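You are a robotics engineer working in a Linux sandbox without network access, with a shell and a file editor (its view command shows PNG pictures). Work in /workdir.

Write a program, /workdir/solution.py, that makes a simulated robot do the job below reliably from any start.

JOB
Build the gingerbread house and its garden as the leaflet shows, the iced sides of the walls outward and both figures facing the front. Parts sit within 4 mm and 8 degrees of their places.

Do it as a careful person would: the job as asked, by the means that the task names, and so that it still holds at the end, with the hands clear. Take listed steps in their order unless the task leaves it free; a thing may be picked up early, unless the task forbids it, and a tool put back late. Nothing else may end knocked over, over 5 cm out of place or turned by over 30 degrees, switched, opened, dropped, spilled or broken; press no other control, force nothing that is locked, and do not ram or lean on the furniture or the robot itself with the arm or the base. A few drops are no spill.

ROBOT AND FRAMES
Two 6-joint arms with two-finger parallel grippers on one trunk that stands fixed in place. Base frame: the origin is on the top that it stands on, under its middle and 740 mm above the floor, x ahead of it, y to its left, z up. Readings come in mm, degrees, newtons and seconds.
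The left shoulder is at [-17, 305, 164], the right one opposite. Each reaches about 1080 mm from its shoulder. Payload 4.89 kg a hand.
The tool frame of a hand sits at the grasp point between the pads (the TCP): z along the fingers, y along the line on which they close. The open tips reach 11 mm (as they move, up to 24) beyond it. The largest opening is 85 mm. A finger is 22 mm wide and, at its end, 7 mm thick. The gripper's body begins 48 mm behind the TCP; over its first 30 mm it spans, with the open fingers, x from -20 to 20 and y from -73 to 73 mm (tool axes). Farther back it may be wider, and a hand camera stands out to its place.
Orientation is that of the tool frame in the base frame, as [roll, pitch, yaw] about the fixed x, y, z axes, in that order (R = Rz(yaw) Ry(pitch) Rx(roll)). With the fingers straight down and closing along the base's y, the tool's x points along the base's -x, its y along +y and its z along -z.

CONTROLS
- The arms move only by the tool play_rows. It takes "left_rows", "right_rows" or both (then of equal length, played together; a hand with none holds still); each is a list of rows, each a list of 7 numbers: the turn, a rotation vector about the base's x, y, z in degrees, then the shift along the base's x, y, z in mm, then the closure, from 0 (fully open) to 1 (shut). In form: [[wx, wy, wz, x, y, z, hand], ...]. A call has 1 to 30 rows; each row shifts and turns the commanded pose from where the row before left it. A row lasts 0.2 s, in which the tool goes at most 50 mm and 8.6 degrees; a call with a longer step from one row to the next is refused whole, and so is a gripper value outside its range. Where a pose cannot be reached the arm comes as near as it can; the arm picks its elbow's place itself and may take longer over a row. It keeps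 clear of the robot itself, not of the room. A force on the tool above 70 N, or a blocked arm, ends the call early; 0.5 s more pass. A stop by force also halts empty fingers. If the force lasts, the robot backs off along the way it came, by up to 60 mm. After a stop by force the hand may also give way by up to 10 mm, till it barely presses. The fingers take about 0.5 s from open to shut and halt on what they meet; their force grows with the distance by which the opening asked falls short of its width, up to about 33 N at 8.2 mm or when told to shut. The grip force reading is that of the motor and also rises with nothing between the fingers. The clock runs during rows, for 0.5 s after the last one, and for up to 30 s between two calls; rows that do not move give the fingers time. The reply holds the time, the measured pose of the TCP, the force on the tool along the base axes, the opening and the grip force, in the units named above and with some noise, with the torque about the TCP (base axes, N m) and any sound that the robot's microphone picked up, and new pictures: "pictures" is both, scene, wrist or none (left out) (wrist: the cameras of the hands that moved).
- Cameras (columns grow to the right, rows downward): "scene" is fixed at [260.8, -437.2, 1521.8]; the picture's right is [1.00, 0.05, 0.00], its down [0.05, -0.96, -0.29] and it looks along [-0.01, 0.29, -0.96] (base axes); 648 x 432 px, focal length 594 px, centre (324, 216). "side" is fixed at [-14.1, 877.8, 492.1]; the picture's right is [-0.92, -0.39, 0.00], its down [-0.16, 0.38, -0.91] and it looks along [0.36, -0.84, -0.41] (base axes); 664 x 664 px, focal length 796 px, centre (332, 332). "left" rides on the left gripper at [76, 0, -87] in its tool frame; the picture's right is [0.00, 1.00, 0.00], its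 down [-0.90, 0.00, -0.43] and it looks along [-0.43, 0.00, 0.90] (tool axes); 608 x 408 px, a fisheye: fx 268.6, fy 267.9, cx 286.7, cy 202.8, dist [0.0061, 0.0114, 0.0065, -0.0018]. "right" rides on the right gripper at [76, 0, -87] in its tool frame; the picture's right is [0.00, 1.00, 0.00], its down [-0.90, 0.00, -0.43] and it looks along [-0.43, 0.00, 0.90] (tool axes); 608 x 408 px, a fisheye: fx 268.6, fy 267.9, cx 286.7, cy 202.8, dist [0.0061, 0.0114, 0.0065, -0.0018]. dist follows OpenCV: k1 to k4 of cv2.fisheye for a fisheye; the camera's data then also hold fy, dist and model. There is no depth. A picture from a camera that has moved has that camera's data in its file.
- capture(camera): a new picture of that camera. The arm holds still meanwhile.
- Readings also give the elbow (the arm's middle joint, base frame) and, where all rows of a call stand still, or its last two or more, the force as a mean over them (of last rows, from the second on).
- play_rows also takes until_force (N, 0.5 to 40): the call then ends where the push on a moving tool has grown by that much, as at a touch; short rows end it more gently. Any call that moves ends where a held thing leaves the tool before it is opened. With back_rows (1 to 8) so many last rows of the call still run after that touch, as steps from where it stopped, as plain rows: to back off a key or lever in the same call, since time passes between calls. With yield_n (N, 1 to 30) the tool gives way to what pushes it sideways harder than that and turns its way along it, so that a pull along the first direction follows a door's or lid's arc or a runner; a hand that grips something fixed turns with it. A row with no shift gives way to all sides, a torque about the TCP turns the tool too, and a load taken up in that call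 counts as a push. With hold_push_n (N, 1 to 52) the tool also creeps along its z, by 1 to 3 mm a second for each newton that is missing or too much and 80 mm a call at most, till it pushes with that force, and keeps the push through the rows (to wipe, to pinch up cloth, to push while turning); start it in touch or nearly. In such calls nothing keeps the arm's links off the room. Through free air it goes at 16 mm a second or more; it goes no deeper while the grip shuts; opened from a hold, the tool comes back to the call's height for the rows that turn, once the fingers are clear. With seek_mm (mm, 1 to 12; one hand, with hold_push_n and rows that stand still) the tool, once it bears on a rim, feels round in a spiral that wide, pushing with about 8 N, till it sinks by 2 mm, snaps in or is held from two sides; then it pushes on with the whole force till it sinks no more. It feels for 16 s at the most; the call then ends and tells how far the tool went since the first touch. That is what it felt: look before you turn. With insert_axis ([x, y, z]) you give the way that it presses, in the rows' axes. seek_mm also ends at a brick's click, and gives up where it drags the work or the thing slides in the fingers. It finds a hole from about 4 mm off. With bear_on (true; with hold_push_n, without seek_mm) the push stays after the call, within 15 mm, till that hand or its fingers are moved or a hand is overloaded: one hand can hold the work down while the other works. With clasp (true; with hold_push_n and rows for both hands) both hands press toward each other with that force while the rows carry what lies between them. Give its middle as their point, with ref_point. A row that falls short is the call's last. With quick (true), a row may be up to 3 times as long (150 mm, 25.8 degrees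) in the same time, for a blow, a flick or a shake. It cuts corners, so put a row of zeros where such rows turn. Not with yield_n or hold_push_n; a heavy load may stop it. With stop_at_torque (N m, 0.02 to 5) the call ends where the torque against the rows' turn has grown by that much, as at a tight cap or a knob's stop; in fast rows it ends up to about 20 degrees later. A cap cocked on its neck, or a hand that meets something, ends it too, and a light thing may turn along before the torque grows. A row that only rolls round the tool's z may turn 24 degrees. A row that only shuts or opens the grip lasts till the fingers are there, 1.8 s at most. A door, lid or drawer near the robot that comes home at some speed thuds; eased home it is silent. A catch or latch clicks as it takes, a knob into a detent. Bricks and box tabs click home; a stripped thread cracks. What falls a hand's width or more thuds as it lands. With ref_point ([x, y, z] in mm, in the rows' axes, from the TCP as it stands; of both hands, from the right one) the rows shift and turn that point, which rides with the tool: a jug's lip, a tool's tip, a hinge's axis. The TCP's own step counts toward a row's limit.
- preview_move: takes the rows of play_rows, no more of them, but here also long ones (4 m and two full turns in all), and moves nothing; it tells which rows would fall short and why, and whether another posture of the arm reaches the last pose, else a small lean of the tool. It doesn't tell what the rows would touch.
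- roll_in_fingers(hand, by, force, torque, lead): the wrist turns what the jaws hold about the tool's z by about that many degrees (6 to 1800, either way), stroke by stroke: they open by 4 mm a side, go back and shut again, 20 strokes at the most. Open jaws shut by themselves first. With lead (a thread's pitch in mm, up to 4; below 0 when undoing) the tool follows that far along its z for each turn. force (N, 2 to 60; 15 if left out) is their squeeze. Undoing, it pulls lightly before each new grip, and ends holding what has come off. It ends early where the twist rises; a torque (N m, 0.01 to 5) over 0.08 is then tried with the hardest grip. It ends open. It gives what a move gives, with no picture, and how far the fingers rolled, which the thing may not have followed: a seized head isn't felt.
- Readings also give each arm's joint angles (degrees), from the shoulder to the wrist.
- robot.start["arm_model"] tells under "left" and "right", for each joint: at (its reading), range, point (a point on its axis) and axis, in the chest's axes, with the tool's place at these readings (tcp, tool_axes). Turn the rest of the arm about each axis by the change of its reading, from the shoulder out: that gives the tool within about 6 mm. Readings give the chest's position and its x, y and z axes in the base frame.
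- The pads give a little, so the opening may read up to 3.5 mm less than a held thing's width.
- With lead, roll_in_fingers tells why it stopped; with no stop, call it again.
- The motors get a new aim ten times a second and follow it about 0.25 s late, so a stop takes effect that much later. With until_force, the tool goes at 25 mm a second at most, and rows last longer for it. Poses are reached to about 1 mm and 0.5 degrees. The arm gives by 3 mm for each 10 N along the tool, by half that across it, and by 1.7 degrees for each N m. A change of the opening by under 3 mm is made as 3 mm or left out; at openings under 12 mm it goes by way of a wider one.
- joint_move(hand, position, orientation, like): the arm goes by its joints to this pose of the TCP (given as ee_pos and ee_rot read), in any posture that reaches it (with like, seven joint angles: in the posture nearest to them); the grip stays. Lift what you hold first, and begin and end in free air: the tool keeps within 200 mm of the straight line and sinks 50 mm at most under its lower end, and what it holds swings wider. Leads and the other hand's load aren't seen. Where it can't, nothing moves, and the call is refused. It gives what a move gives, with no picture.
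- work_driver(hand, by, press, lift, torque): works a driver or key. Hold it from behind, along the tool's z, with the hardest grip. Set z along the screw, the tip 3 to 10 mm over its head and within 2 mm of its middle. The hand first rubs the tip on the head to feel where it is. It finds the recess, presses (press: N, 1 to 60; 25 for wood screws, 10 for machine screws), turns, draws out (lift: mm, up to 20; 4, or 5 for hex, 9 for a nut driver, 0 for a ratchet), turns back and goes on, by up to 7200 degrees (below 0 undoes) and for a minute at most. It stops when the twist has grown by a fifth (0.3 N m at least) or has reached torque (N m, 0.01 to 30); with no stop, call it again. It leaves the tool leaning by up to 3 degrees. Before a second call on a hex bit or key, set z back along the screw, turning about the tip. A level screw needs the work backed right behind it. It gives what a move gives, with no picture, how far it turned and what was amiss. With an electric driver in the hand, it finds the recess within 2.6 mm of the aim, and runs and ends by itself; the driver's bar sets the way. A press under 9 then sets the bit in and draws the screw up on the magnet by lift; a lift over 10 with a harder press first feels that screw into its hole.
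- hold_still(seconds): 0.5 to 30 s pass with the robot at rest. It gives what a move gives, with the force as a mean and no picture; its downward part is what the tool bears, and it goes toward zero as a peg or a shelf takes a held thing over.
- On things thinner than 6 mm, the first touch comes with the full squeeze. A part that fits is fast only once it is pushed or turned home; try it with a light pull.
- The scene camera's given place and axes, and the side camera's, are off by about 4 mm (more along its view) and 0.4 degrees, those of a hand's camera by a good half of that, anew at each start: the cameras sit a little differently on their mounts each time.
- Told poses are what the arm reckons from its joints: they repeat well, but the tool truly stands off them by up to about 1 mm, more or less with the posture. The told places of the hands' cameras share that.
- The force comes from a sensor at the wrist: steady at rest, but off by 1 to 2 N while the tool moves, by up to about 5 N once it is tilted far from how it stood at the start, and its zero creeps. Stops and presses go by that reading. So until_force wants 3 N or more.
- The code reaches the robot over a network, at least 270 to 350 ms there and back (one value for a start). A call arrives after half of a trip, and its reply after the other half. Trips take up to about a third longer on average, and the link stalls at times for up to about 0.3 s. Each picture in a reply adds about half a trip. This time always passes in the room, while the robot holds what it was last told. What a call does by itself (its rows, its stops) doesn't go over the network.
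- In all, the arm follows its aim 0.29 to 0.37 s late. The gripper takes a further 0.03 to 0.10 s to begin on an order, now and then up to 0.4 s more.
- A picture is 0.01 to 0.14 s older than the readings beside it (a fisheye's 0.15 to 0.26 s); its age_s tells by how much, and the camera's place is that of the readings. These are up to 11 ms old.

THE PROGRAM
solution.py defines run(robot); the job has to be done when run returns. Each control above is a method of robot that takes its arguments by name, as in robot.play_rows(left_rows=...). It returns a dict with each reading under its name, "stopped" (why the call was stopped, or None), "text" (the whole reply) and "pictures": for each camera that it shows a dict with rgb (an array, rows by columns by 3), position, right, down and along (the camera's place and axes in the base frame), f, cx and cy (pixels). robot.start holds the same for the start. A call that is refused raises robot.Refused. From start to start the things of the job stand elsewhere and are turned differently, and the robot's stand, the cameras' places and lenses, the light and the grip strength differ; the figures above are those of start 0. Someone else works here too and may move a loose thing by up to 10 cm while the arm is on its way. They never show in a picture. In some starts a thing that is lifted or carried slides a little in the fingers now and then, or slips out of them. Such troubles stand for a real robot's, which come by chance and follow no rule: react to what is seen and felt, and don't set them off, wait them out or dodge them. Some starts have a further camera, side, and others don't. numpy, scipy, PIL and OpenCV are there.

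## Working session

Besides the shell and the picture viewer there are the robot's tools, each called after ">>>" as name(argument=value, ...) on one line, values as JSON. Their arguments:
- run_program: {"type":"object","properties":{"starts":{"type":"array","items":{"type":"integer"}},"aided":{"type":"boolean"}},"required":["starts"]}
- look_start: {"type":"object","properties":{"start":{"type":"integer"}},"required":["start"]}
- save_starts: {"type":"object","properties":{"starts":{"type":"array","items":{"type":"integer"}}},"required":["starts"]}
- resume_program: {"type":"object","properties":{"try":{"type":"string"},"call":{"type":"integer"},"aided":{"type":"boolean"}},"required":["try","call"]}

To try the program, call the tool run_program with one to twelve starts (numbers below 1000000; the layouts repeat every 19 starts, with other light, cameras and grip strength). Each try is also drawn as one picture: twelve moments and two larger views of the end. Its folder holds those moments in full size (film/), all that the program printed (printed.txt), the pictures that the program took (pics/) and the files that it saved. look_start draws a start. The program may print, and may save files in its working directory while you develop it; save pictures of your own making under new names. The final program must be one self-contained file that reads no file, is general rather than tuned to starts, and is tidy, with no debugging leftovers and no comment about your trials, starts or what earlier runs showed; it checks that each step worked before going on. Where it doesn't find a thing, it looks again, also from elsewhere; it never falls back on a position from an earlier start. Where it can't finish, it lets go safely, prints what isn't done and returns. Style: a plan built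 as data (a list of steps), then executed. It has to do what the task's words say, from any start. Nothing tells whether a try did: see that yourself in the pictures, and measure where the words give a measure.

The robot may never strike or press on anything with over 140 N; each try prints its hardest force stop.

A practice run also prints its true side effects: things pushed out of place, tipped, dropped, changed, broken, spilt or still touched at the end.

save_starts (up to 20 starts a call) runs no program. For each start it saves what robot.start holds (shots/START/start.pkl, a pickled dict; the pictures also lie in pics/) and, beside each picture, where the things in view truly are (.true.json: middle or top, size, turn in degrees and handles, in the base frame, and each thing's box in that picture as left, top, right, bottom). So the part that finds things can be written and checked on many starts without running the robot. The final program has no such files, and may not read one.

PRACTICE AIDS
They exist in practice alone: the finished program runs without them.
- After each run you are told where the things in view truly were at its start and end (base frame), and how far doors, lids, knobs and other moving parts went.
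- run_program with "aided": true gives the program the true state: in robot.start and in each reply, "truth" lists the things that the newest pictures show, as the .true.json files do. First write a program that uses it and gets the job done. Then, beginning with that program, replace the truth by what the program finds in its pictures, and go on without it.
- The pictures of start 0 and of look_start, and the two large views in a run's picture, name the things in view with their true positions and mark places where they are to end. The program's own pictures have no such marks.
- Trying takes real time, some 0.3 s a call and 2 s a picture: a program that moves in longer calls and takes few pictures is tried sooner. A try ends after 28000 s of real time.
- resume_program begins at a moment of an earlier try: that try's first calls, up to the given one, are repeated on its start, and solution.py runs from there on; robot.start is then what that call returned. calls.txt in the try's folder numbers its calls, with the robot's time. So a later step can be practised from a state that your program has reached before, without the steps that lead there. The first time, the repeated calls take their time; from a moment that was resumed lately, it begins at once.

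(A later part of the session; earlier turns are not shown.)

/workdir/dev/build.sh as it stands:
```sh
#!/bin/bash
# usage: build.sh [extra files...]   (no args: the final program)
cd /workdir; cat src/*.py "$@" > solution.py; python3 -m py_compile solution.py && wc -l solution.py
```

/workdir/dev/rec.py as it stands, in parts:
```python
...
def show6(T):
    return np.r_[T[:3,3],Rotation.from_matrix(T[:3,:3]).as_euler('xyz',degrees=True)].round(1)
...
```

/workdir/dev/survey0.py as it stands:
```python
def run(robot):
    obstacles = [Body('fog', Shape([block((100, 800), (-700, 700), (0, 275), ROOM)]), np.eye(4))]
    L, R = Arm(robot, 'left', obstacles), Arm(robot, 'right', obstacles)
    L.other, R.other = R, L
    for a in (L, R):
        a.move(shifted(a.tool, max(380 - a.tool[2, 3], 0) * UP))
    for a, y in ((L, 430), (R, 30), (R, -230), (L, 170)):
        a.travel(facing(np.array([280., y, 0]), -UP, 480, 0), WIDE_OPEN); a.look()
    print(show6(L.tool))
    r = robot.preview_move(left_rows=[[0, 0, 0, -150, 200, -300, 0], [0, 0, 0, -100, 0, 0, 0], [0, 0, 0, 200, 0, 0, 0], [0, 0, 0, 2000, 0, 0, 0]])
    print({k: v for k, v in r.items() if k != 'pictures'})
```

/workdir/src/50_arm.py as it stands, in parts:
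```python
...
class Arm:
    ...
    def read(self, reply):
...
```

>>> run_program(starts=[0,1,2,3,4,5,6,7,8,9], aided=true)

```text
start 0: the program ran to its end; ended at 21 s after 11 calls; force stops 0; side effects: none; picture: runs/004_start0/film.png
truly, at the start (base frame, mm): iced house board middle [269.0, 64.0, 13.0], turned -5.0 degrees; gingerbread gable middle [365.0, 278.0, 60.0], turned -92.0 degrees; gingerbread gable middle [335.0, -189.0, 60.0], turned -89.0 degrees; gingerbread wall middle [318.0, 258.0, 36.0], turned -92.0 degrees; gingerbread wall middle [289.0, -168.0, 36.0], turned -89.0 degrees; forked tree half middle [321.0, 342.0, 38.0], turned -92.0 degrees; forked tree half middle [290.0, -251.0, 38.0], turned -89.0 degrees; pointed tree half middle [369.0, 390.0, 46.0], turned -92.0 degrees; pointed tree half middle [336.0, -301.0, 46.0], turned -89.0 degrees; gingerbread man middle [323.0, 404.0, 40.0], turned -92.0 degrees; snowman biscuit middle [290.0, -313.0, 41.0], turned -89.0 degrees; biscuit fence middle [218.0, 391.0, 26.0], turned -92.0 degrees; biscuit fence middle [186.0, -299.0, 26.0], turned -89.0 degrees; gingerbread roof panel middle [211.0, 279.0, 20.0], turned -92.0 degrees; lollipop middle [263.0, 415.0, 18.0], turned 163.0 degrees; gingerbread roof panel middle [181.0, -187.0, 20.0], turned -89.0 degrees
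truly, at the end (base frame, mm): iced house board middle [269.0, 64.0, 13.0], turned -5.0 degrees; gingerbread gable middle [365.0, 278.0, 60.0], turned -92.0 degrees; gingerbread gable middle [335.0, -189.0, 60.0], turned -89.0 degrees; gingerbread wall middle [318.0, 258.0, 36.0], turned -92.0 degrees; gingerbread wall middle [289.0, -168.0, 36.0], turned -89.0 degrees; forked tree half middle [321.0, 342.0, 38.0], turned -92.0 degrees; forked tree half middle [290.0, -251.0, 38.0], turned -89.0 degrees; pointed tree half middle [369.0, 390.0, 46.0], turned -92.0 degrees; pointed tree half middle [336.0, -301.0, 46.0], turned -89.0 degrees; gingerbread man middle [323.0, 404.0, 40.0], turned -92.0 degrees; snowman biscuit middle [290.0, -313.0, 41.0], turned -89.0 degrees; biscuit fence middle [218.0, 391.0, 26.0], turned -92.0 degrees; biscuit fence middle [186.0, -299.0, 26.0], turned -89.0 degrees; gingerbread roof panel middle [211.0, 279.0, 20.0], turned -92.0 degrees; lollipop middle [263.0, 415.0, 18.0], turned 163.0 degrees; gingerbread roof panel middle [181.0, -187.0, 20.0], turned -89.0 degrees
[ 333.2  170.1  377.7 -180.   -13.5 -179.8]
Traceback (most recent call last):
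  File "solution.py", line 929, in run
    _run(REC)
    ~~~~^^^^^
  File "solution.py", line 902, in run
    r = robot.preview_move(left_rows=[[0, 0, 0, -150, 200, -300, 0], [0, 0, 0, -100, 0, 0, 0], [0, 0, 0, 200, 0, 0, 0], [0, 0, 0, 2000, 0, 0, 0]])
  File "solution.py", line 919, in call
    t = time.time(); r = getattr(self._r, name)(**kw); self.log.append((name, kw, self.strip(r)))
                         ~~~~~~~~~~~~~~~~~~~~~~^^^^^^
Refused: 2000 is not a number from -1500 to 1500

wall 13 cpu 1 {'play_rows': (6, 8), 'capture': (4, 5)}

start 1: the program ran to its end; ended at 22 s after 11 calls; force stops 0; side effects: none; picture: runs/004_start1/film.png
truly, at the start (base frame, mm): iced house board middle [247.0, 150.0, 13.0], turned -89.0 degrees; gingerbread gable middle [346.0, 384.0, 60.0], turned -92.0 degrees; gingerbread gable middle [347.0, -93.0, 60.0], turned -90.0 degrees; gingerbread wall middle [300.0, 364.0, 36.0], turned -92.0 degrees; gingerbread wall middle [301.0, -71.0, 36.0], turned -90.0 degrees; forked tree half middle [303.0, 448.0, 38.0], turned -92.0 degrees; forked tree half middle [301.0, -155.0, 38.0], turned -90.0 degrees; pointed tree half middle [350.0, 496.0, 46.0], turned -92.0 degrees; pointed tree half middle [347.0, -205.0, 46.0], turned -90.0 degrees; gingerbread man middle [305.0, 510.0, 40.0], turned -92.0 degrees; snowman biscuit middle [301.0, -217.0, 41.0], turned -90.0 degrees; biscuit fence middle [200.0, 497.0, 26.0], turned -92.0 degrees; biscuit fence middle [197.0, -201.0, 26.0], turned -90.0 degrees; gingerbread roof panel middle [192.0, 386.0, 20.0], turned -92.0 degrees; lollipop middle [156.0, 541.0, 18.0], turned 27.0 degrees; gingerbread roof panel middle [193.0, -89.0, 20.0], turned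 -90.0 degrees
truly, at the end (base frame, mm): iced house board middle [247.0, 150.0, 13.0], turned -89.0 degrees; gingerbread gable middle [346.0, 384.0, 60.0], turned -92.0 degrees; gingerbread gable middle [347.0, -93.0, 60.0], turned -90.0 degrees; gingerbread wall middle [300.0, 364.0, 36.0], turned -92.0 degrees; gingerbread wall middle [301.0, -71.0, 36.0], turned -90.0 degrees; forked tree half middle [303.0, 448.0, 38.0], turned -92.0 degrees; forked tree half middle [301.0, -155.0, 38.0], turned -90.0 degrees; pointed tree half middle [350.0, 496.0, 46.0], turned -92.0 degrees; pointed tree half middle [347.0, -205.0, 46.0], turned -90.0 degrees; gingerbread man middle [305.0, 510.0, 40.0], turned -92.0 degrees; snowman biscuit middle [301.0, -217.0, 41.0], turned -90.0 degrees; biscuit fence middle [200.0, 497.0, 26.0], turned -92.0 degrees; biscuit fence middle [197.0, -201.0, 26.0], turned -90.0 degrees; gingerbread roof panel middle [192.0, 386.0, 20.0], turned -92.0 degrees; lollipop middle [156.0, 541.0, 18.0], turned 27.0 degrees; gingerbread roof panel middle [193.0, -89.0, 20.0], turned -90.0 degrees
[ 333.3  169.8  377.5 -180.   -13.6 -179.9]
Traceback (most recent call last):
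  File "solution.py", line 929, in run
    _run(REC)
    ~~~~^^^^^
  File "solution.py", line 902, in run
    r = robot.preview_move(left_rows=[[0, 0, 0, -150, 200, -300, 0], [0, 0, 0, -100, 0, 0, 0], [0, 0, 0, 200, 0, 0, 0], [0, 0, 0, 2000, 0, 0, 0]])
  File "solution.py", line 919, in call
    t = time.time(); r = getattr(self._r, name)(**kw); self.log.append((name, kw, self.strip(r)))
                         ~~~~~~~~~~~~~~~~~~~~~~^^^^^^
Refused: 2000 is not a number from -1500 to 1500

wall 12 cpu 1 {'play_rows': (6, 7), 'capture': (4, 5)}

start 2: the program ran to its end; ended at 20 s after 11 calls; force stops 0; side effects: none; picture: runs/004_start2/film.png
truly, at the start (base frame, mm): iced house board middle [255.0, 100.0, 13.0], turned -90.0 degrees; gingerbread gable middle [348.0, 333.0, 60.0], turned -93.0 degrees; gingerbread gable middle [347.0, -143.0, 60.0], turned -90.0 degrees; gingerbread wall middle [300.0, 314.0, 36.0], turned -93.0 degrees; gingerbread wall middle [301.0, -121.0, 36.0], turned -90.0 degrees; forked tree half middle [305.0, 398.0, 38.0], turned -93.0 degrees; forked tree half middle [301.0, -205.0, 38.0], turned -90.0 degrees; pointed tree half middle [353.0, 445.0, 46.0], turned -93.0 degrees; pointed tree half middle [347.0, -255.0, 46.0], turned -90.0 degrees; gingerbread man middle [308.0, 459.0, 40.0], turned -93.0 degrees; snowman biscuit middle [301.0, -267.0, 41.0], turned -90.0 degrees; biscuit fence middle [203.0, 449.0, 26.0], turned -93.0 degrees; biscuit fence middle [197.0, -251.0, 26.0], turned -90.0 degrees; gingerbread roof panel middle [194.0, 337.0, 20.0], turned -93.0 degrees; lollipop middle [255.0, 454.0, 37.0], turned -93.0 degrees; gingerbread roof panel middle [176.0, -123.0, 20.0], turned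 -95.0 degrees
truly, at the end (base frame, mm): iced house board middle [255.0, 100.0, 13.0], turned -90.0 degrees; gingerbread gable middle [348.0, 333.0, 60.0], turned -93.0 degrees; gingerbread gable middle [347.0, -143.0, 60.0], turned -90.0 degrees; gingerbread wall middle [300.0, 314.0, 36.0], turned -93.0 degrees; gingerbread wall middle [301.0, -121.0, 36.0], turned -90.0 degrees; forked tree half middle [305.0, 398.0, 38.0], turned -93.0 degrees; forked tree half middle [301.0, -205.0, 38.0], turned -90.0 degrees; pointed tree half middle [353.0, 445.0, 46.0], turned -93.0 degrees; pointed tree half middle [347.0, -255.0, 46.0], turned -90.0 degrees; gingerbread man middle [308.0, 459.0, 40.0], turned -93.0 degrees; snowman biscuit middle [301.0, -267.0, 41.0], turned -90.0 degrees; biscuit fence middle [203.0, 449.0, 26.0], turned -93.0 degrees; biscuit fence middle [197.0, -251.0, 26.0], turned -90.0 degrees; gingerbread roof panel middle [194.0, 337.0, 20.0], turned -93.0 degrees; lollipop middle [255.0, 454.0, 37.0], turned -93.0 degrees; gingerbread roof panel middle [176.0, -123.0, 20.0], turned -95.0 degrees
[333.6 169.7 377.8 179.9 -13.3 179.9]
Traceback (most recent call last):
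  File "solution.py", line 929, in run
    _run(REC)
    ~~~~^^^^^
  File "solution.py", line 902, in run
    r = robot.preview_move(left_rows=[[0, 0, 0, -150, 200, -300, 0], [0, 0, 0, -100, 0, 0, 0], [0, 0, 0, 200, 0, 0, 0], [0, 0, 0, 2000, 0, 0, 0]])
  File "solution.py", line 919, in call
    t = time.time(); r = getattr(self._r, name)(**kw); self.log.append((name, kw, self.strip(r)))
                         ~~~~~~~~~~~~~~~~~~~~~~^^^^^^
Refused: 2000 is not a number from -1500 to 1500

wall 13 cpu 1 {'play_rows': (6, 7), 'capture': (4, 5)}

start 3: the program ran to its end; ended at 19 s after 11 calls; force stops 0; side effects: none; picture: runs/004_start3/film.png
truly, at the start (base frame, mm): iced house board middle [303.0, 153.0, 13.0], turned -91.0 degrees; gingerbread gable middle [397.0, 393.0, 60.0], turned -90.0 degrees; gingerbread gable middle [400.0, -83.0, 60.0], turned -83.0 degrees; gingerbread wall middle [351.0, 371.0, 36.0], turned -90.0 degrees; gingerbread wall middle [351.0, -67.0, 36.0], turned -83.0 degrees; forked tree half middle [351.0, 455.0, 38.0], turned -90.0 degrees; forked tree half middle [361.0, -150.0, 38.0], turned -83.0 degrees; pointed tree half middle [397.0, 505.0, 46.0], turned -90.0 degrees; pointed tree half middle [413.0, -195.0, 46.0], turned -83.0 degrees; gingerbread man middle [351.0, 517.0, 40.0], turned -90.0 degrees; snowman biscuit middle [369.0, -212.0, 41.0], turned -83.0 degrees; biscuit fence middle [247.0, 501.0, 26.0], turned -90.0 degrees; biscuit fence middle [263.0, -208.0, 26.0], turned -83.0 degrees; gingerbread roof panel middle [243.0, 389.0, 20.0], turned -90.0 degrees; lollipop middle [187.0, 481.0, 18.0], turned 80.0 degrees; gingerbread roof panel middle [246.0, -98.0, 20.0], turned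 -83.0 degrees
truly, at the end (base frame, mm): iced house board middle [303.0, 153.0, 13.0], turned -91.0 degrees; gingerbread gable middle [397.0, 393.0, 60.0], turned -90.0 degrees; gingerbread gable middle [400.0, -83.0, 60.0], turned -83.0 degrees; gingerbread wall middle [351.0, 371.0, 36.0], turned -90.0 degrees; gingerbread wall middle [351.0, -67.0, 36.0], turned -83.0 degrees; forked tree half middle [351.0, 455.0, 38.0], turned -90.0 degrees; forked tree half middle [361.0, -150.0, 38.0], turned -83.0 degrees; pointed tree half middle [397.0, 505.0, 46.0], turned -90.0 degrees; pointed tree half middle [413.0, -195.0, 46.0], turned -83.0 degrees; gingerbread man middle [351.0, 517.0, 40.0], turned -90.0 degrees; snowman biscuit middle [369.0, -212.0, 41.0], turned -83.0 degrees; biscuit fence middle [247.0, 501.0, 26.0], turned -90.0 degrees; biscuit fence middle [263.0, -208.0, 26.0], turned -83.0 degrees; gingerbread roof panel middle [243.0, 389.0, 20.0], turned -90.0 degrees; lollipop middle [187.0, 481.0, 18.0], turned 80.0 degrees; gingerbread roof panel middle [246.0, -98.0, 20.0], turned -83.0 degrees
[334.1 169.1 377.1 180.  -13.4 179.9]
Traceback (most recent call last):
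  File "solution.py", line 929, in run
    _run(REC)
    ~~~~^^^^^
  File "solution.py", line 902, in run
    r = robot.preview_move(left_rows=[[0, 0, 0, -150, 200, -300, 0], [0, 0, 0, -100, 0, 0, 0], [0, 0, 0, 200, 0, 0, 0], [0, 0, 0, 2000, 0, 0, 0]])
  File "solution.py", line 919, in call
    t = time.time(); r = getattr(self._r, name)(**kw); self.log.append((name, kw, self.strip(r)))
                         ~~~~~~~~~~~~~~~~~~~~~~^^^^^^
Refused: 2000 is not a number from -1500 to 1500

wall 12 cpu 0 {'play_rows': (6, 7), 'capture': (4, 4)}

start 4: the program ran to its end; ended at 21 s after 11 calls; force stops 0; side effects: none; picture: runs/004_start4/film.png
truly, at the start (base frame, mm): iced house board middle [271.0, 123.0, 13.0], turned -175.0 degrees; gingerbread gable middle [346.0, 388.0, 60.0], turned -88.0 degrees; gingerbread gable middle [347.0, -93.0, 60.0], turned -90.0 degrees; gingerbread wall middle [301.0, 365.0, 36.0], turned -88.0 degrees; gingerbread wall middle [301.0, -71.0, 36.0], turned -90.0 degrees; forked tree half middle [298.0, 449.0, 38.0], turned -88.0 degrees; forked tree half middle [301.0, -155.0, 38.0], turned -90.0 degrees; pointed tree half middle [342.0, 500.0, 46.0], turned -88.0 degrees; pointed tree half middle [347.0, -205.0, 46.0], turned -90.0 degrees; gingerbread man middle [296.0, 510.0, 40.0], turned -88.0 degrees; snowman biscuit middle [301.0, -217.0, 41.0], turned -90.0 degrees; biscuit fence middle [192.0, 491.0, 26.0], turned -88.0 degrees; biscuit fence middle [197.0, -201.0, 26.0], turned -90.0 degrees; gingerbread roof panel middle [245.0, 331.0, 20.0], turned 94.0 degrees; lollipop middle [257.0, 546.0, 18.0], turned -21.0 degrees; gingerbread roof panel middle [193.0, -89.0, 20.0], turned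 -90.0 degrees
truly, at the end (base frame, mm): iced house board middle [271.0, 123.0, 13.0], turned -175.0 degrees; gingerbread gable middle [346.0, 388.0, 60.0], turned -88.0 degrees; gingerbread gable middle [347.0, -93.0, 60.0], turned -90.0 degrees; gingerbread wall middle [301.0, 365.0, 36.0], turned -88.0 degrees; gingerbread wall middle [301.0, -71.0, 36.0], turned -90.0 degrees; forked tree half middle [298.0, 449.0, 38.0], turned -88.0 degrees; forked tree half middle [301.0, -155.0, 38.0], turned -90.0 degrees; pointed tree half middle [342.0, 500.0, 46.0], turned -88.0 degrees; pointed tree half middle [347.0, -205.0, 46.0], turned -90.0 degrees; gingerbread man middle [296.0, 510.0, 40.0], turned -88.0 degrees; snowman biscuit middle [301.0, -217.0, 41.0], turned -90.0 degrees; biscuit fence middle [192.0, 491.0, 26.0], turned -88.0 degrees; biscuit fence middle [197.0, -201.0, 26.0], turned -90.0 degrees; gingerbread roof panel middle [245.0, 331.0, 20.0], turned 94.0 degrees; lollipop middle [257.0, 546.0, 18.0], turned -21.0 degrees; gingerbread roof panel middle [193.0, -89.0, 20.0], turned -90.0 degrees
[ 333.8  170.1  377.7 -179.9  -13.3  179.8]
Traceback (most recent call last):
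  File "solution.py", line 929, in run
    _run(REC)
    ~~~~^^^^^
  File "solution.py", line 902, in run
    r = robot.preview_move(left_rows=[[0, 0, 0, -150, 200, -300, 0], [0, 0, 0, -100, 0, 0, 0], [0, 0, 0, 200, 0, 0, 0], [0, 0, 0, 2000, 0, 0, 0]])
  File "solution.py", line 919, in call
    t = time.time(); r = getattr(self._r, name)(**kw); self.log.append((name, kw, self.strip(r)))
                         ~~~~~~~~~~~~~~~~~~~~~~^^^^^^
Refused: 2000 is not a number from -1500 to 1500

wall 12 cpu 1 {'play_rows': (6, 7), 'capture': (4, 5)}

start 5: the program ran to its end; ended at 20 s after 11 calls; force stops 0; side effects: none; picture: runs/004_start5/film.png
truly, at the start (base frame, mm): iced house board middle [305.0, 100.0, 13.0], turned -90.0 degrees; gingerbread gable middle [397.0, 343.0, 60.0], turned -90.0 degrees; gingerbread gable middle [397.0, -143.0, 60.0], turned -90.0 degrees; gingerbread wall middle [351.0, 321.0, 36.0], turned -90.0 degrees; gingerbread wall middle [351.0, -121.0, 36.0], turned -90.0 degrees; forked tree half middle [351.0, 405.0, 38.0], turned -90.0 degrees; forked tree half middle [351.0, -205.0, 38.0], turned -90.0 degrees; pointed tree half middle [397.0, 455.0, 46.0], turned -90.0 degrees; pointed tree half middle [397.0, -255.0, 46.0], turned -90.0 degrees; gingerbread man middle [351.0, 467.0, 40.0], turned -90.0 degrees; snowman biscuit middle [351.0, -267.0, 41.0], turned -90.0 degrees; biscuit fence middle [247.0, 451.0, 26.0], turned -90.0 degrees; biscuit fence middle [247.0, -251.0, 26.0], turned -90.0 degrees; gingerbread roof panel middle [228.0, 334.0, 20.0], turned -38.0 degrees; lollipop middle [333.0, 490.0, 10.0], turned 8.0 degrees; gingerbread roof panel middle [224.0, -130.0, 20.0], turned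 80.0 degrees
truly, at the end (base frame, mm): iced house board middle [305.0, 100.0, 13.0], turned -90.0 degrees; gingerbread gable middle [397.0, 343.0, 60.0], turned -90.0 degrees; gingerbread gable middle [397.0, -143.0, 60.0], turned -90.0 degrees; gingerbread wall middle [351.0, 321.0, 36.0], turned -90.0 degrees; gingerbread wall middle [351.0, -121.0, 36.0], turned -90.0 degrees; forked tree half middle [351.0, 405.0, 38.0], turned -90.0 degrees; forked tree half middle [351.0, -205.0, 38.0], turned -90.0 degrees; pointed tree half middle [397.0, 455.0, 46.0], turned -90.0 degrees; pointed tree half middle [397.0, -255.0, 46.0], turned -90.0 degrees; gingerbread man middle [351.0, 467.0, 40.0], turned -90.0 degrees; snowman biscuit middle [351.0, -267.0, 41.0], turned -90.0 degrees; biscuit fence middle [247.0, 451.0, 26.0], turned -90.0 degrees; biscuit fence middle [247.0, -251.0, 26.0], turned -90.0 degrees; gingerbread roof panel middle [228.0, 334.0, 20.0], turned -38.0 degrees; lollipop middle [333.0, 490.0, 10.0], turned 8.0 degrees; gingerbread roof panel middle [224.0, -130.0, 20.0], turned 80.0 degrees
[ 333.2  169.5  377.1 -179.9  -13.8  179.8]
Traceback (most recent call last):
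  File "solution.py", line 929, in run
    _run(REC)
    ~~~~^^^^^
  File "solution.py", line 902, in run
    r = robot.preview_move(left_rows=[[0, 0, 0, -150, 200, -300, 0], [0, 0, 0, -100, 0, 0, 0], [0, 0, 0, 200, 0, 0, 0], [0, 0, 0, 2000, 0, 0, 0]])
  File "solution.py", line 919, in call
    t = time.time(); r = getattr(self._r, name)(**kw); self.log.append((name, kw, self.strip(r)))
                         ~~~~~~~~~~~~~~~~~~~~~~^^^^^^
Refused: 2000 is not a number from -1500 to 1500

wall 13 cpu 1 {'play_rows': (6, 7), 'capture': (4, 6)}

start 6: the program ran to its end; ended at 23 s after 11 calls; force stops 0; side effects: none; picture: runs/004_start6/film.png
truly, at the start (base frame, mm): iced house board middle [246.0, 51.0, 13.0], turned -90.0 degrees; gingerbread gable middle [348.0, 292.0, 60.0], turned -89.0 degrees; gingerbread gable middle [347.0, -193.0, 60.0], turned -90.0 degrees; gingerbread wall middle [302.0, 269.0, 36.0], turned -89.0 degrees; gingerbread wall middle [301.0, -171.0, 36.0], turned -90.0 degrees; forked tree half middle [301.0, 353.0, 38.0], turned -89.0 degrees; forked tree half middle [301.0, -255.0, 38.0], turned -90.0 degrees; pointed tree half middle [346.0, 404.0, 46.0], turned -89.0 degrees; pointed tree half middle [347.0, -305.0, 46.0], turned -90.0 degrees; gingerbread man middle [300.0, 415.0, 40.0], turned -89.0 degrees; snowman biscuit middle [301.0, -317.0, 41.0], turned -90.0 degrees; biscuit fence middle [196.0, 398.0, 26.0], turned -89.0 degrees; biscuit fence middle [197.0, -301.0, 26.0], turned -90.0 degrees; gingerbread roof panel middle [194.0, 286.0, 20.0], turned -89.0 degrees; lollipop middle [248.0, 406.0, 37.0], turned -89.0 degrees; gingerbread roof panel middle [193.0, -189.0, 20.0], turned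 -90.0 degrees
truly, at the end (base frame, mm): iced house board middle [246.0, 51.0, 13.0], turned -90.0 degrees; gingerbread gable middle [348.0, 292.0, 60.0], turned -89.0 degrees; gingerbread gable middle [347.0, -193.0, 60.0], turned -90.0 degrees; gingerbread wall middle [302.0, 269.0, 36.0], turned -89.0 degrees; gingerbread wall middle [301.0, -171.0, 36.0], turned -90.0 degrees; forked tree half middle [301.0, 353.0, 38.0], turned -89.0 degrees; forked tree half middle [301.0, -255.0, 38.0], turned -90.0 degrees; pointed tree half middle [346.0, 404.0, 46.0], turned -89.0 degrees; pointed tree half middle [347.0, -305.0, 46.0], turned -90.0 degrees; gingerbread man middle [300.0, 415.0, 40.0], turned -89.0 degrees; snowman biscuit middle [301.0, -317.0, 41.0], turned -90.0 degrees; biscuit fence middle [196.0, 398.0, 26.0], turned -89.0 degrees; biscuit fence middle [197.0, -301.0, 26.0], turned -90.0 degrees; gingerbread roof panel middle [194.0, 286.0, 20.0], turned -89.0 degrees; lollipop middle [248.0, 406.0, 37.0], turned -89.0 degrees; gingerbread roof panel middle [193.0, -189.0, 20.0], turned -90.0 degrees
[333.6 170.1 377.5 179.7 -13.3 179.9]
Traceback (most recent call last):
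  File "solution.py", line 929, in run
    _run(REC)
    ~~~~^^^^^
  File "solution.py", line 902, in run
    r = robot.preview_move(left_rows=[[0, 0, 0, -150, 200, -300, 0], [0, 0, 0, -100, 0, 0, 0], [0, 0, 0, 200, 0, 0, 0], [0, 0, 0, 2000, 0, 0, 0]])
  File "solution.py", line 919, in call
    t = time.time(); r = getattr(self._r, name)(**kw); self.log.append((name, kw, self.strip(r)))
                         ~~~~~~~~~~~~~~~~~~~~~~^^^^^^
Refused: 2000 is not a number from -1500 to 1500

wall 13 cpu 1 {'play_rows': (6, 8), 'capture': (4, 5)}

start 7: the program ran to its end; ended at 22 s after 11 calls; force stops 0; side effects: none; picture: runs/004_start7/film.png
truly, at the start (base frame, mm): iced house board middle [304.0, 97.0, 13.0], turned -89.0 degrees; gingerbread gable middle [381.0, 338.0, 60.0], turned -93.0 degrees; gingerbread gable middle [410.0, -142.0, 60.0], turned -89.0 degrees; gingerbread wall middle [334.0, 318.0, 36.0], turned -93.0 degrees; gingerbread wall middle [363.0, -121.0, 36.0], turned -89.0 degrees; forked tree half middle [338.0, 402.0, 38.0], turned -93.0 degrees; forked tree half middle [365.0, -205.0, 38.0], turned -89.0 degrees; pointed tree half middle [386.0, 450.0, 46.0], turned -93.0 degrees; pointed tree half middle [412.0, -254.0, 46.0], turned -89.0 degrees; gingerbread man middle [341.0, 464.0, 40.0], turned -93.0 degrees; snowman biscuit middle [366.0, -267.0, 41.0], turned -89.0 degrees; biscuit fence middle [236.0, 453.0, 26.0], turned -93.0 degrees; biscuit fence middle [262.0, -253.0, 26.0], turned -89.0 degrees; gingerbread roof panel middle [227.0, 341.0, 20.0], turned -93.0 degrees; lollipop middle [203.0, 486.0, 18.0], turned 4.0 degrees; gingerbread roof panel middle [256.0, -142.0, 20.0], turned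 -89.0 degrees
truly, at the end (base frame, mm): iced house board middle [304.0, 97.0, 13.0], turned -89.0 degrees; gingerbread gable middle [381.0, 338.0, 60.0], turned -93.0 degrees; gingerbread gable middle [410.0, -142.0, 60.0], turned -89.0 degrees; gingerbread wall middle [334.0, 318.0, 36.0], turned -93.0 degrees; gingerbread wall middle [363.0, -121.0, 36.0], turned -89.0 degrees; forked tree half middle [338.0, 402.0, 38.0], turned -93.0 degrees; forked tree half middle [365.0, -205.0, 38.0], turned -89.0 degrees; pointed tree half middle [386.0, 450.0, 46.0], turned -93.0 degrees; pointed tree half middle [412.0, -254.0, 46.0], turned -89.0 degrees; gingerbread man middle [341.0, 464.0, 40.0], turned -93.0 degrees; snowman biscuit middle [366.0, -267.0, 41.0], turned -89.0 degrees; biscuit fence middle [236.0, 453.0, 26.0], turned -93.0 degrees; biscuit fence middle [262.0, -253.0, 26.0], turned -89.0 degrees; gingerbread roof panel middle [227.0, 341.0, 20.0], turned -93.0 degrees; lollipop middle [203.0, 486.0, 18.0], turned 4.0 degrees; gingerbread roof panel middle [256.0, -142.0, 20.0], turned -89.0 degrees
[ 333.8  169.6  377.9  179.9  -13.5 -179.9]
Traceback (most recent call last):
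  File "solution.py", line 929, in run
    _run(REC)
    ~~~~^^^^^
  File "solution.py", line 902, in run
    r = robot.preview_move(left_rows=[[0, 0, 0, -150, 200, -300, 0], [0, 0, 0, -100, 0, 0, 0], [0, 0, 0, 200, 0, 0, 0], [0, 0, 0, 2000, 0, 0, 0]])
  File "solution.py", line 919, in call
    t = time.time(); r = getattr(self._r, name)(**kw); self.log.append((name, kw, self.strip(r)))
                         ~~~~~~~~~~~~~~~~~~~~~~^^^^^^
Refused: 2000 is not a number from -1500 to 1500

wall 12 cpu 1 {'play_rows': (6, 8), 'capture': (4, 5)}

start 8: the program ran to its end; ended at 20 s after 11 calls; force stops 0; side effects: none; picture: runs/004_start8/film.png
truly, at the start (base frame, mm): iced house board middle [238.0, 163.0, 13.0], turned 10.0 degrees; gingerbread gable middle [347.0, 393.0, 60.0], turned -90.0 degrees; gingerbread gable middle [344.0, -91.0, 60.0], turned -87.0 degrees; gingerbread wall middle [301.0, 371.0, 36.0], turned -90.0 degrees; gingerbread wall middle [297.0, -72.0, 36.0], turned -87.0 degrees; forked tree half middle [301.0, 455.0, 38.0], turned -90.0 degrees; forked tree half middle [301.0, -156.0, 38.0], turned -87.0 degrees; pointed tree half middle [347.0, 505.0, 46.0], turned -90.0 degrees; pointed tree half middle [350.0, -203.0, 46.0], turned -87.0 degrees; gingerbread man middle [301.0, 517.0, 40.0], turned -90.0 degrees; snowman biscuit middle [305.0, -218.0, 41.0], turned -87.0 degrees; biscuit fence middle [197.0, 501.0, 26.0], turned -90.0 degrees; biscuit fence middle [200.0, -208.0, 26.0], turned -87.0 degrees; gingerbread roof panel middle [193.0, 389.0, 20.0], turned -90.0 degrees; lollipop middle [266.0, 524.0, 18.0], turned -161.0 degrees; gingerbread roof panel middle [190.0, -96.0, 20.0], turned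 -87.0 degrees
truly, at the end (base frame, mm): iced house board middle [238.0, 163.0, 13.0], turned 10.0 degrees; gingerbread gable middle [347.0, 393.0, 60.0], turned -90.0 degrees; gingerbread gable middle [344.0, -91.0, 60.0], turned -87.0 degrees; gingerbread wall middle [301.0, 371.0, 36.0], turned -90.0 degrees; gingerbread wall middle [297.0, -72.0, 36.0], turned -87.0 degrees; forked tree half middle [301.0, 455.0, 38.0], turned -90.0 degrees; forked tree half middle [301.0, -156.0, 38.0], turned -87.0 degrees; pointed tree half middle [347.0, 505.0, 46.0], turned -90.0 degrees; pointed tree half middle [350.0, -203.0, 46.0], turned -87.0 degrees; gingerbread man middle [301.0, 517.0, 40.0], turned -90.0 degrees; snowman biscuit middle [305.0, -218.0, 41.0], turned -87.0 degrees; biscuit fence middle [197.0, 501.0, 26.0], turned -90.0 degrees; biscuit fence middle [200.0, -208.0, 26.0], turned -87.0 degrees; gingerbread roof panel middle [193.0, 389.0, 20.0], turned -90.0 degrees; lollipop middle [266.0, 524.0, 18.0], turned -161.0 degrees; gingerbread roof panel middle [190.0, -96.0, 20.0], turned -87.0 degrees
[333.1 169.2 377.2 180.  -13.4 179.9]
Traceback (most recent call last):
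  File "solution.py", line 929, in run
    _run(REC)
    ~~~~^^^^^
  File "solution.py", line 902, in run
    r = robot.preview_move(left_rows=[[0, 0, 0, -150, 200, -300, 0], [0, 0, 0, -100, 0, 0, 0], [0, 0, 0, 200, 0, 0, 0], [0, 0, 0, 2000, 0, 0, 0]])
  File "solution.py", line 919, in call
    t = time.time(); r = getattr(self._r, name)(**kw); self.log.append((name, kw, self.strip(r)))
                         ~~~~~~~~~~~~~~~~~~~~~~^^^^^^
Refused: 2000 is not a number from -1500 to 1500

wall 13 cpu 1 {'play_rows': (6, 8), 'capture': (4, 5)}

start 9: the program ran to its end; ended at 19 s after 11 calls; force stops 0; side effects: none; picture: runs/004_start9/film.png
truly, at the start (base frame, mm): iced house board middle [241.0, 150.0, 13.0], turned -93.0 degrees; gingerbread gable middle [340.0, 396.0, 60.0], turned -88.0 degrees; gingerbread gable middle [347.0, -93.0, 60.0], turned -90.0 degrees; gingerbread wall middle [295.0, 372.0, 36.0], turned -88.0 degrees; gingerbread wall middle [301.0, -71.0, 36.0], turned -90.0 degrees; forked tree half middle [293.0, 456.0, 38.0], turned -88.0 degrees; forked tree half middle [301.0, -155.0, 38.0], turned -90.0 degrees; pointed tree half middle [337.0, 508.0, 46.0], turned -88.0 degrees; pointed tree half middle [347.0, -205.0, 46.0], turned -90.0 degrees; gingerbread man middle [291.0, 518.0, 40.0], turned -88.0 degrees; snowman biscuit middle [301.0, -217.0, 41.0], turned -90.0 degrees; biscuit fence middle [188.0, 500.0, 26.0], turned -88.0 degrees; biscuit fence middle [197.0, -201.0, 26.0], turned -90.0 degrees; gingerbread roof panel middle [186.0, 388.0, 20.0], turned -88.0 degrees; lollipop middle [234.0, 553.0, 10.0], turned 178.0 degrees; gingerbread roof panel middle [193.0, -89.0, 20.0], turned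 -90.0 degrees
truly, at the end (base frame, mm): iced house board middle [241.0, 150.0, 13.0], turned -93.0 degrees; gingerbread gable middle [340.0, 396.0, 60.0], turned -88.0 degrees; gingerbread gable middle [347.0, -93.0, 60.0], turned -90.0 degrees; gingerbread wall middle [295.0, 372.0, 36.0], turned -88.0 degrees; gingerbread wall middle [301.0, -71.0, 36.0], turned -90.0 degrees; forked tree half middle [293.0, 456.0, 38.0], turned -88.0 degrees; forked tree half middle [301.0, -155.0, 38.0], turned -90.0 degrees; pointed tree half middle [337.0, 508.0, 46.0], turned -88.0 degrees; pointed tree half middle [347.0, -205.0, 46.0], turned -90.0 degrees; gingerbread man middle [291.0, 518.0, 40.0], turned -88.0 degrees; snowman biscuit middle [301.0, -217.0, 41.0], turned -90.0 degrees; biscuit fence middle [188.0, 500.0, 26.0], turned -88.0 degrees; biscuit fence middle [197.0, -201.0, 26.0], turned -90.0 degrees; gingerbread roof panel middle [186.0, 388.0, 20.0], turned -88.0 degrees; lollipop middle [234.0, 553.0, 10.0], turned 178.0 degrees; gingerbread roof panel middle [193.0, -89.0, 20.0], turned -90.0 degrees
[334.2 170.5 377.6 179.9 -13.5 179.9]
Traceback (most recent call last):
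  File "solution.py", line 929, in run
    _run(REC)
    ~~~~^^^^^
  File "solution.py", line 902, in run
    r = robot.preview_move(left_rows=[[0, 0, 0, -150, 200, -300, 0], [0, 0, 0, -100, 0, 0, 0], [0, 0, 0, 200, 0, 0, 0], [0, 0, 0, 2000, 0, 0, 0]])
  File "solution.py", line 919, in call
    t = time.time(); r = getattr(self._r, name)(**kw); self.log.append((name, kw, self.strip(r)))
                         ~~~~~~~~~~~~~~~~~~~~~~^^^^^^
Refused: 2000 is not a number from -1500 to 1500

wall 11 cpu 1 {'play_rows': (6, 6), 'capture': (4, 4)}
```

```bash
ls /workdir/runs
```

```text
002_start2
003_start17
004_start0
004_start1
004_start2
004_start3
004_start4
004_start5
004_start6
004_start7
004_start8
004_start9
```

```bash
cd /workdir; python3 - <<'EOF'
s=open('dev/survey0.py').read()
s=s.replace("2000","1000").replace("    print({k: v for k, v in r.items() if k != 'pictures'})","    open('preview.txt', 'w').write(repr(r))").replace("    print(show6(L.tool))\n","")
open('dev/survey0.py','w').write(s)
EOF
dev/build.sh dev/survey0.py dev/rec.py
```

```text
933 solution.py
```

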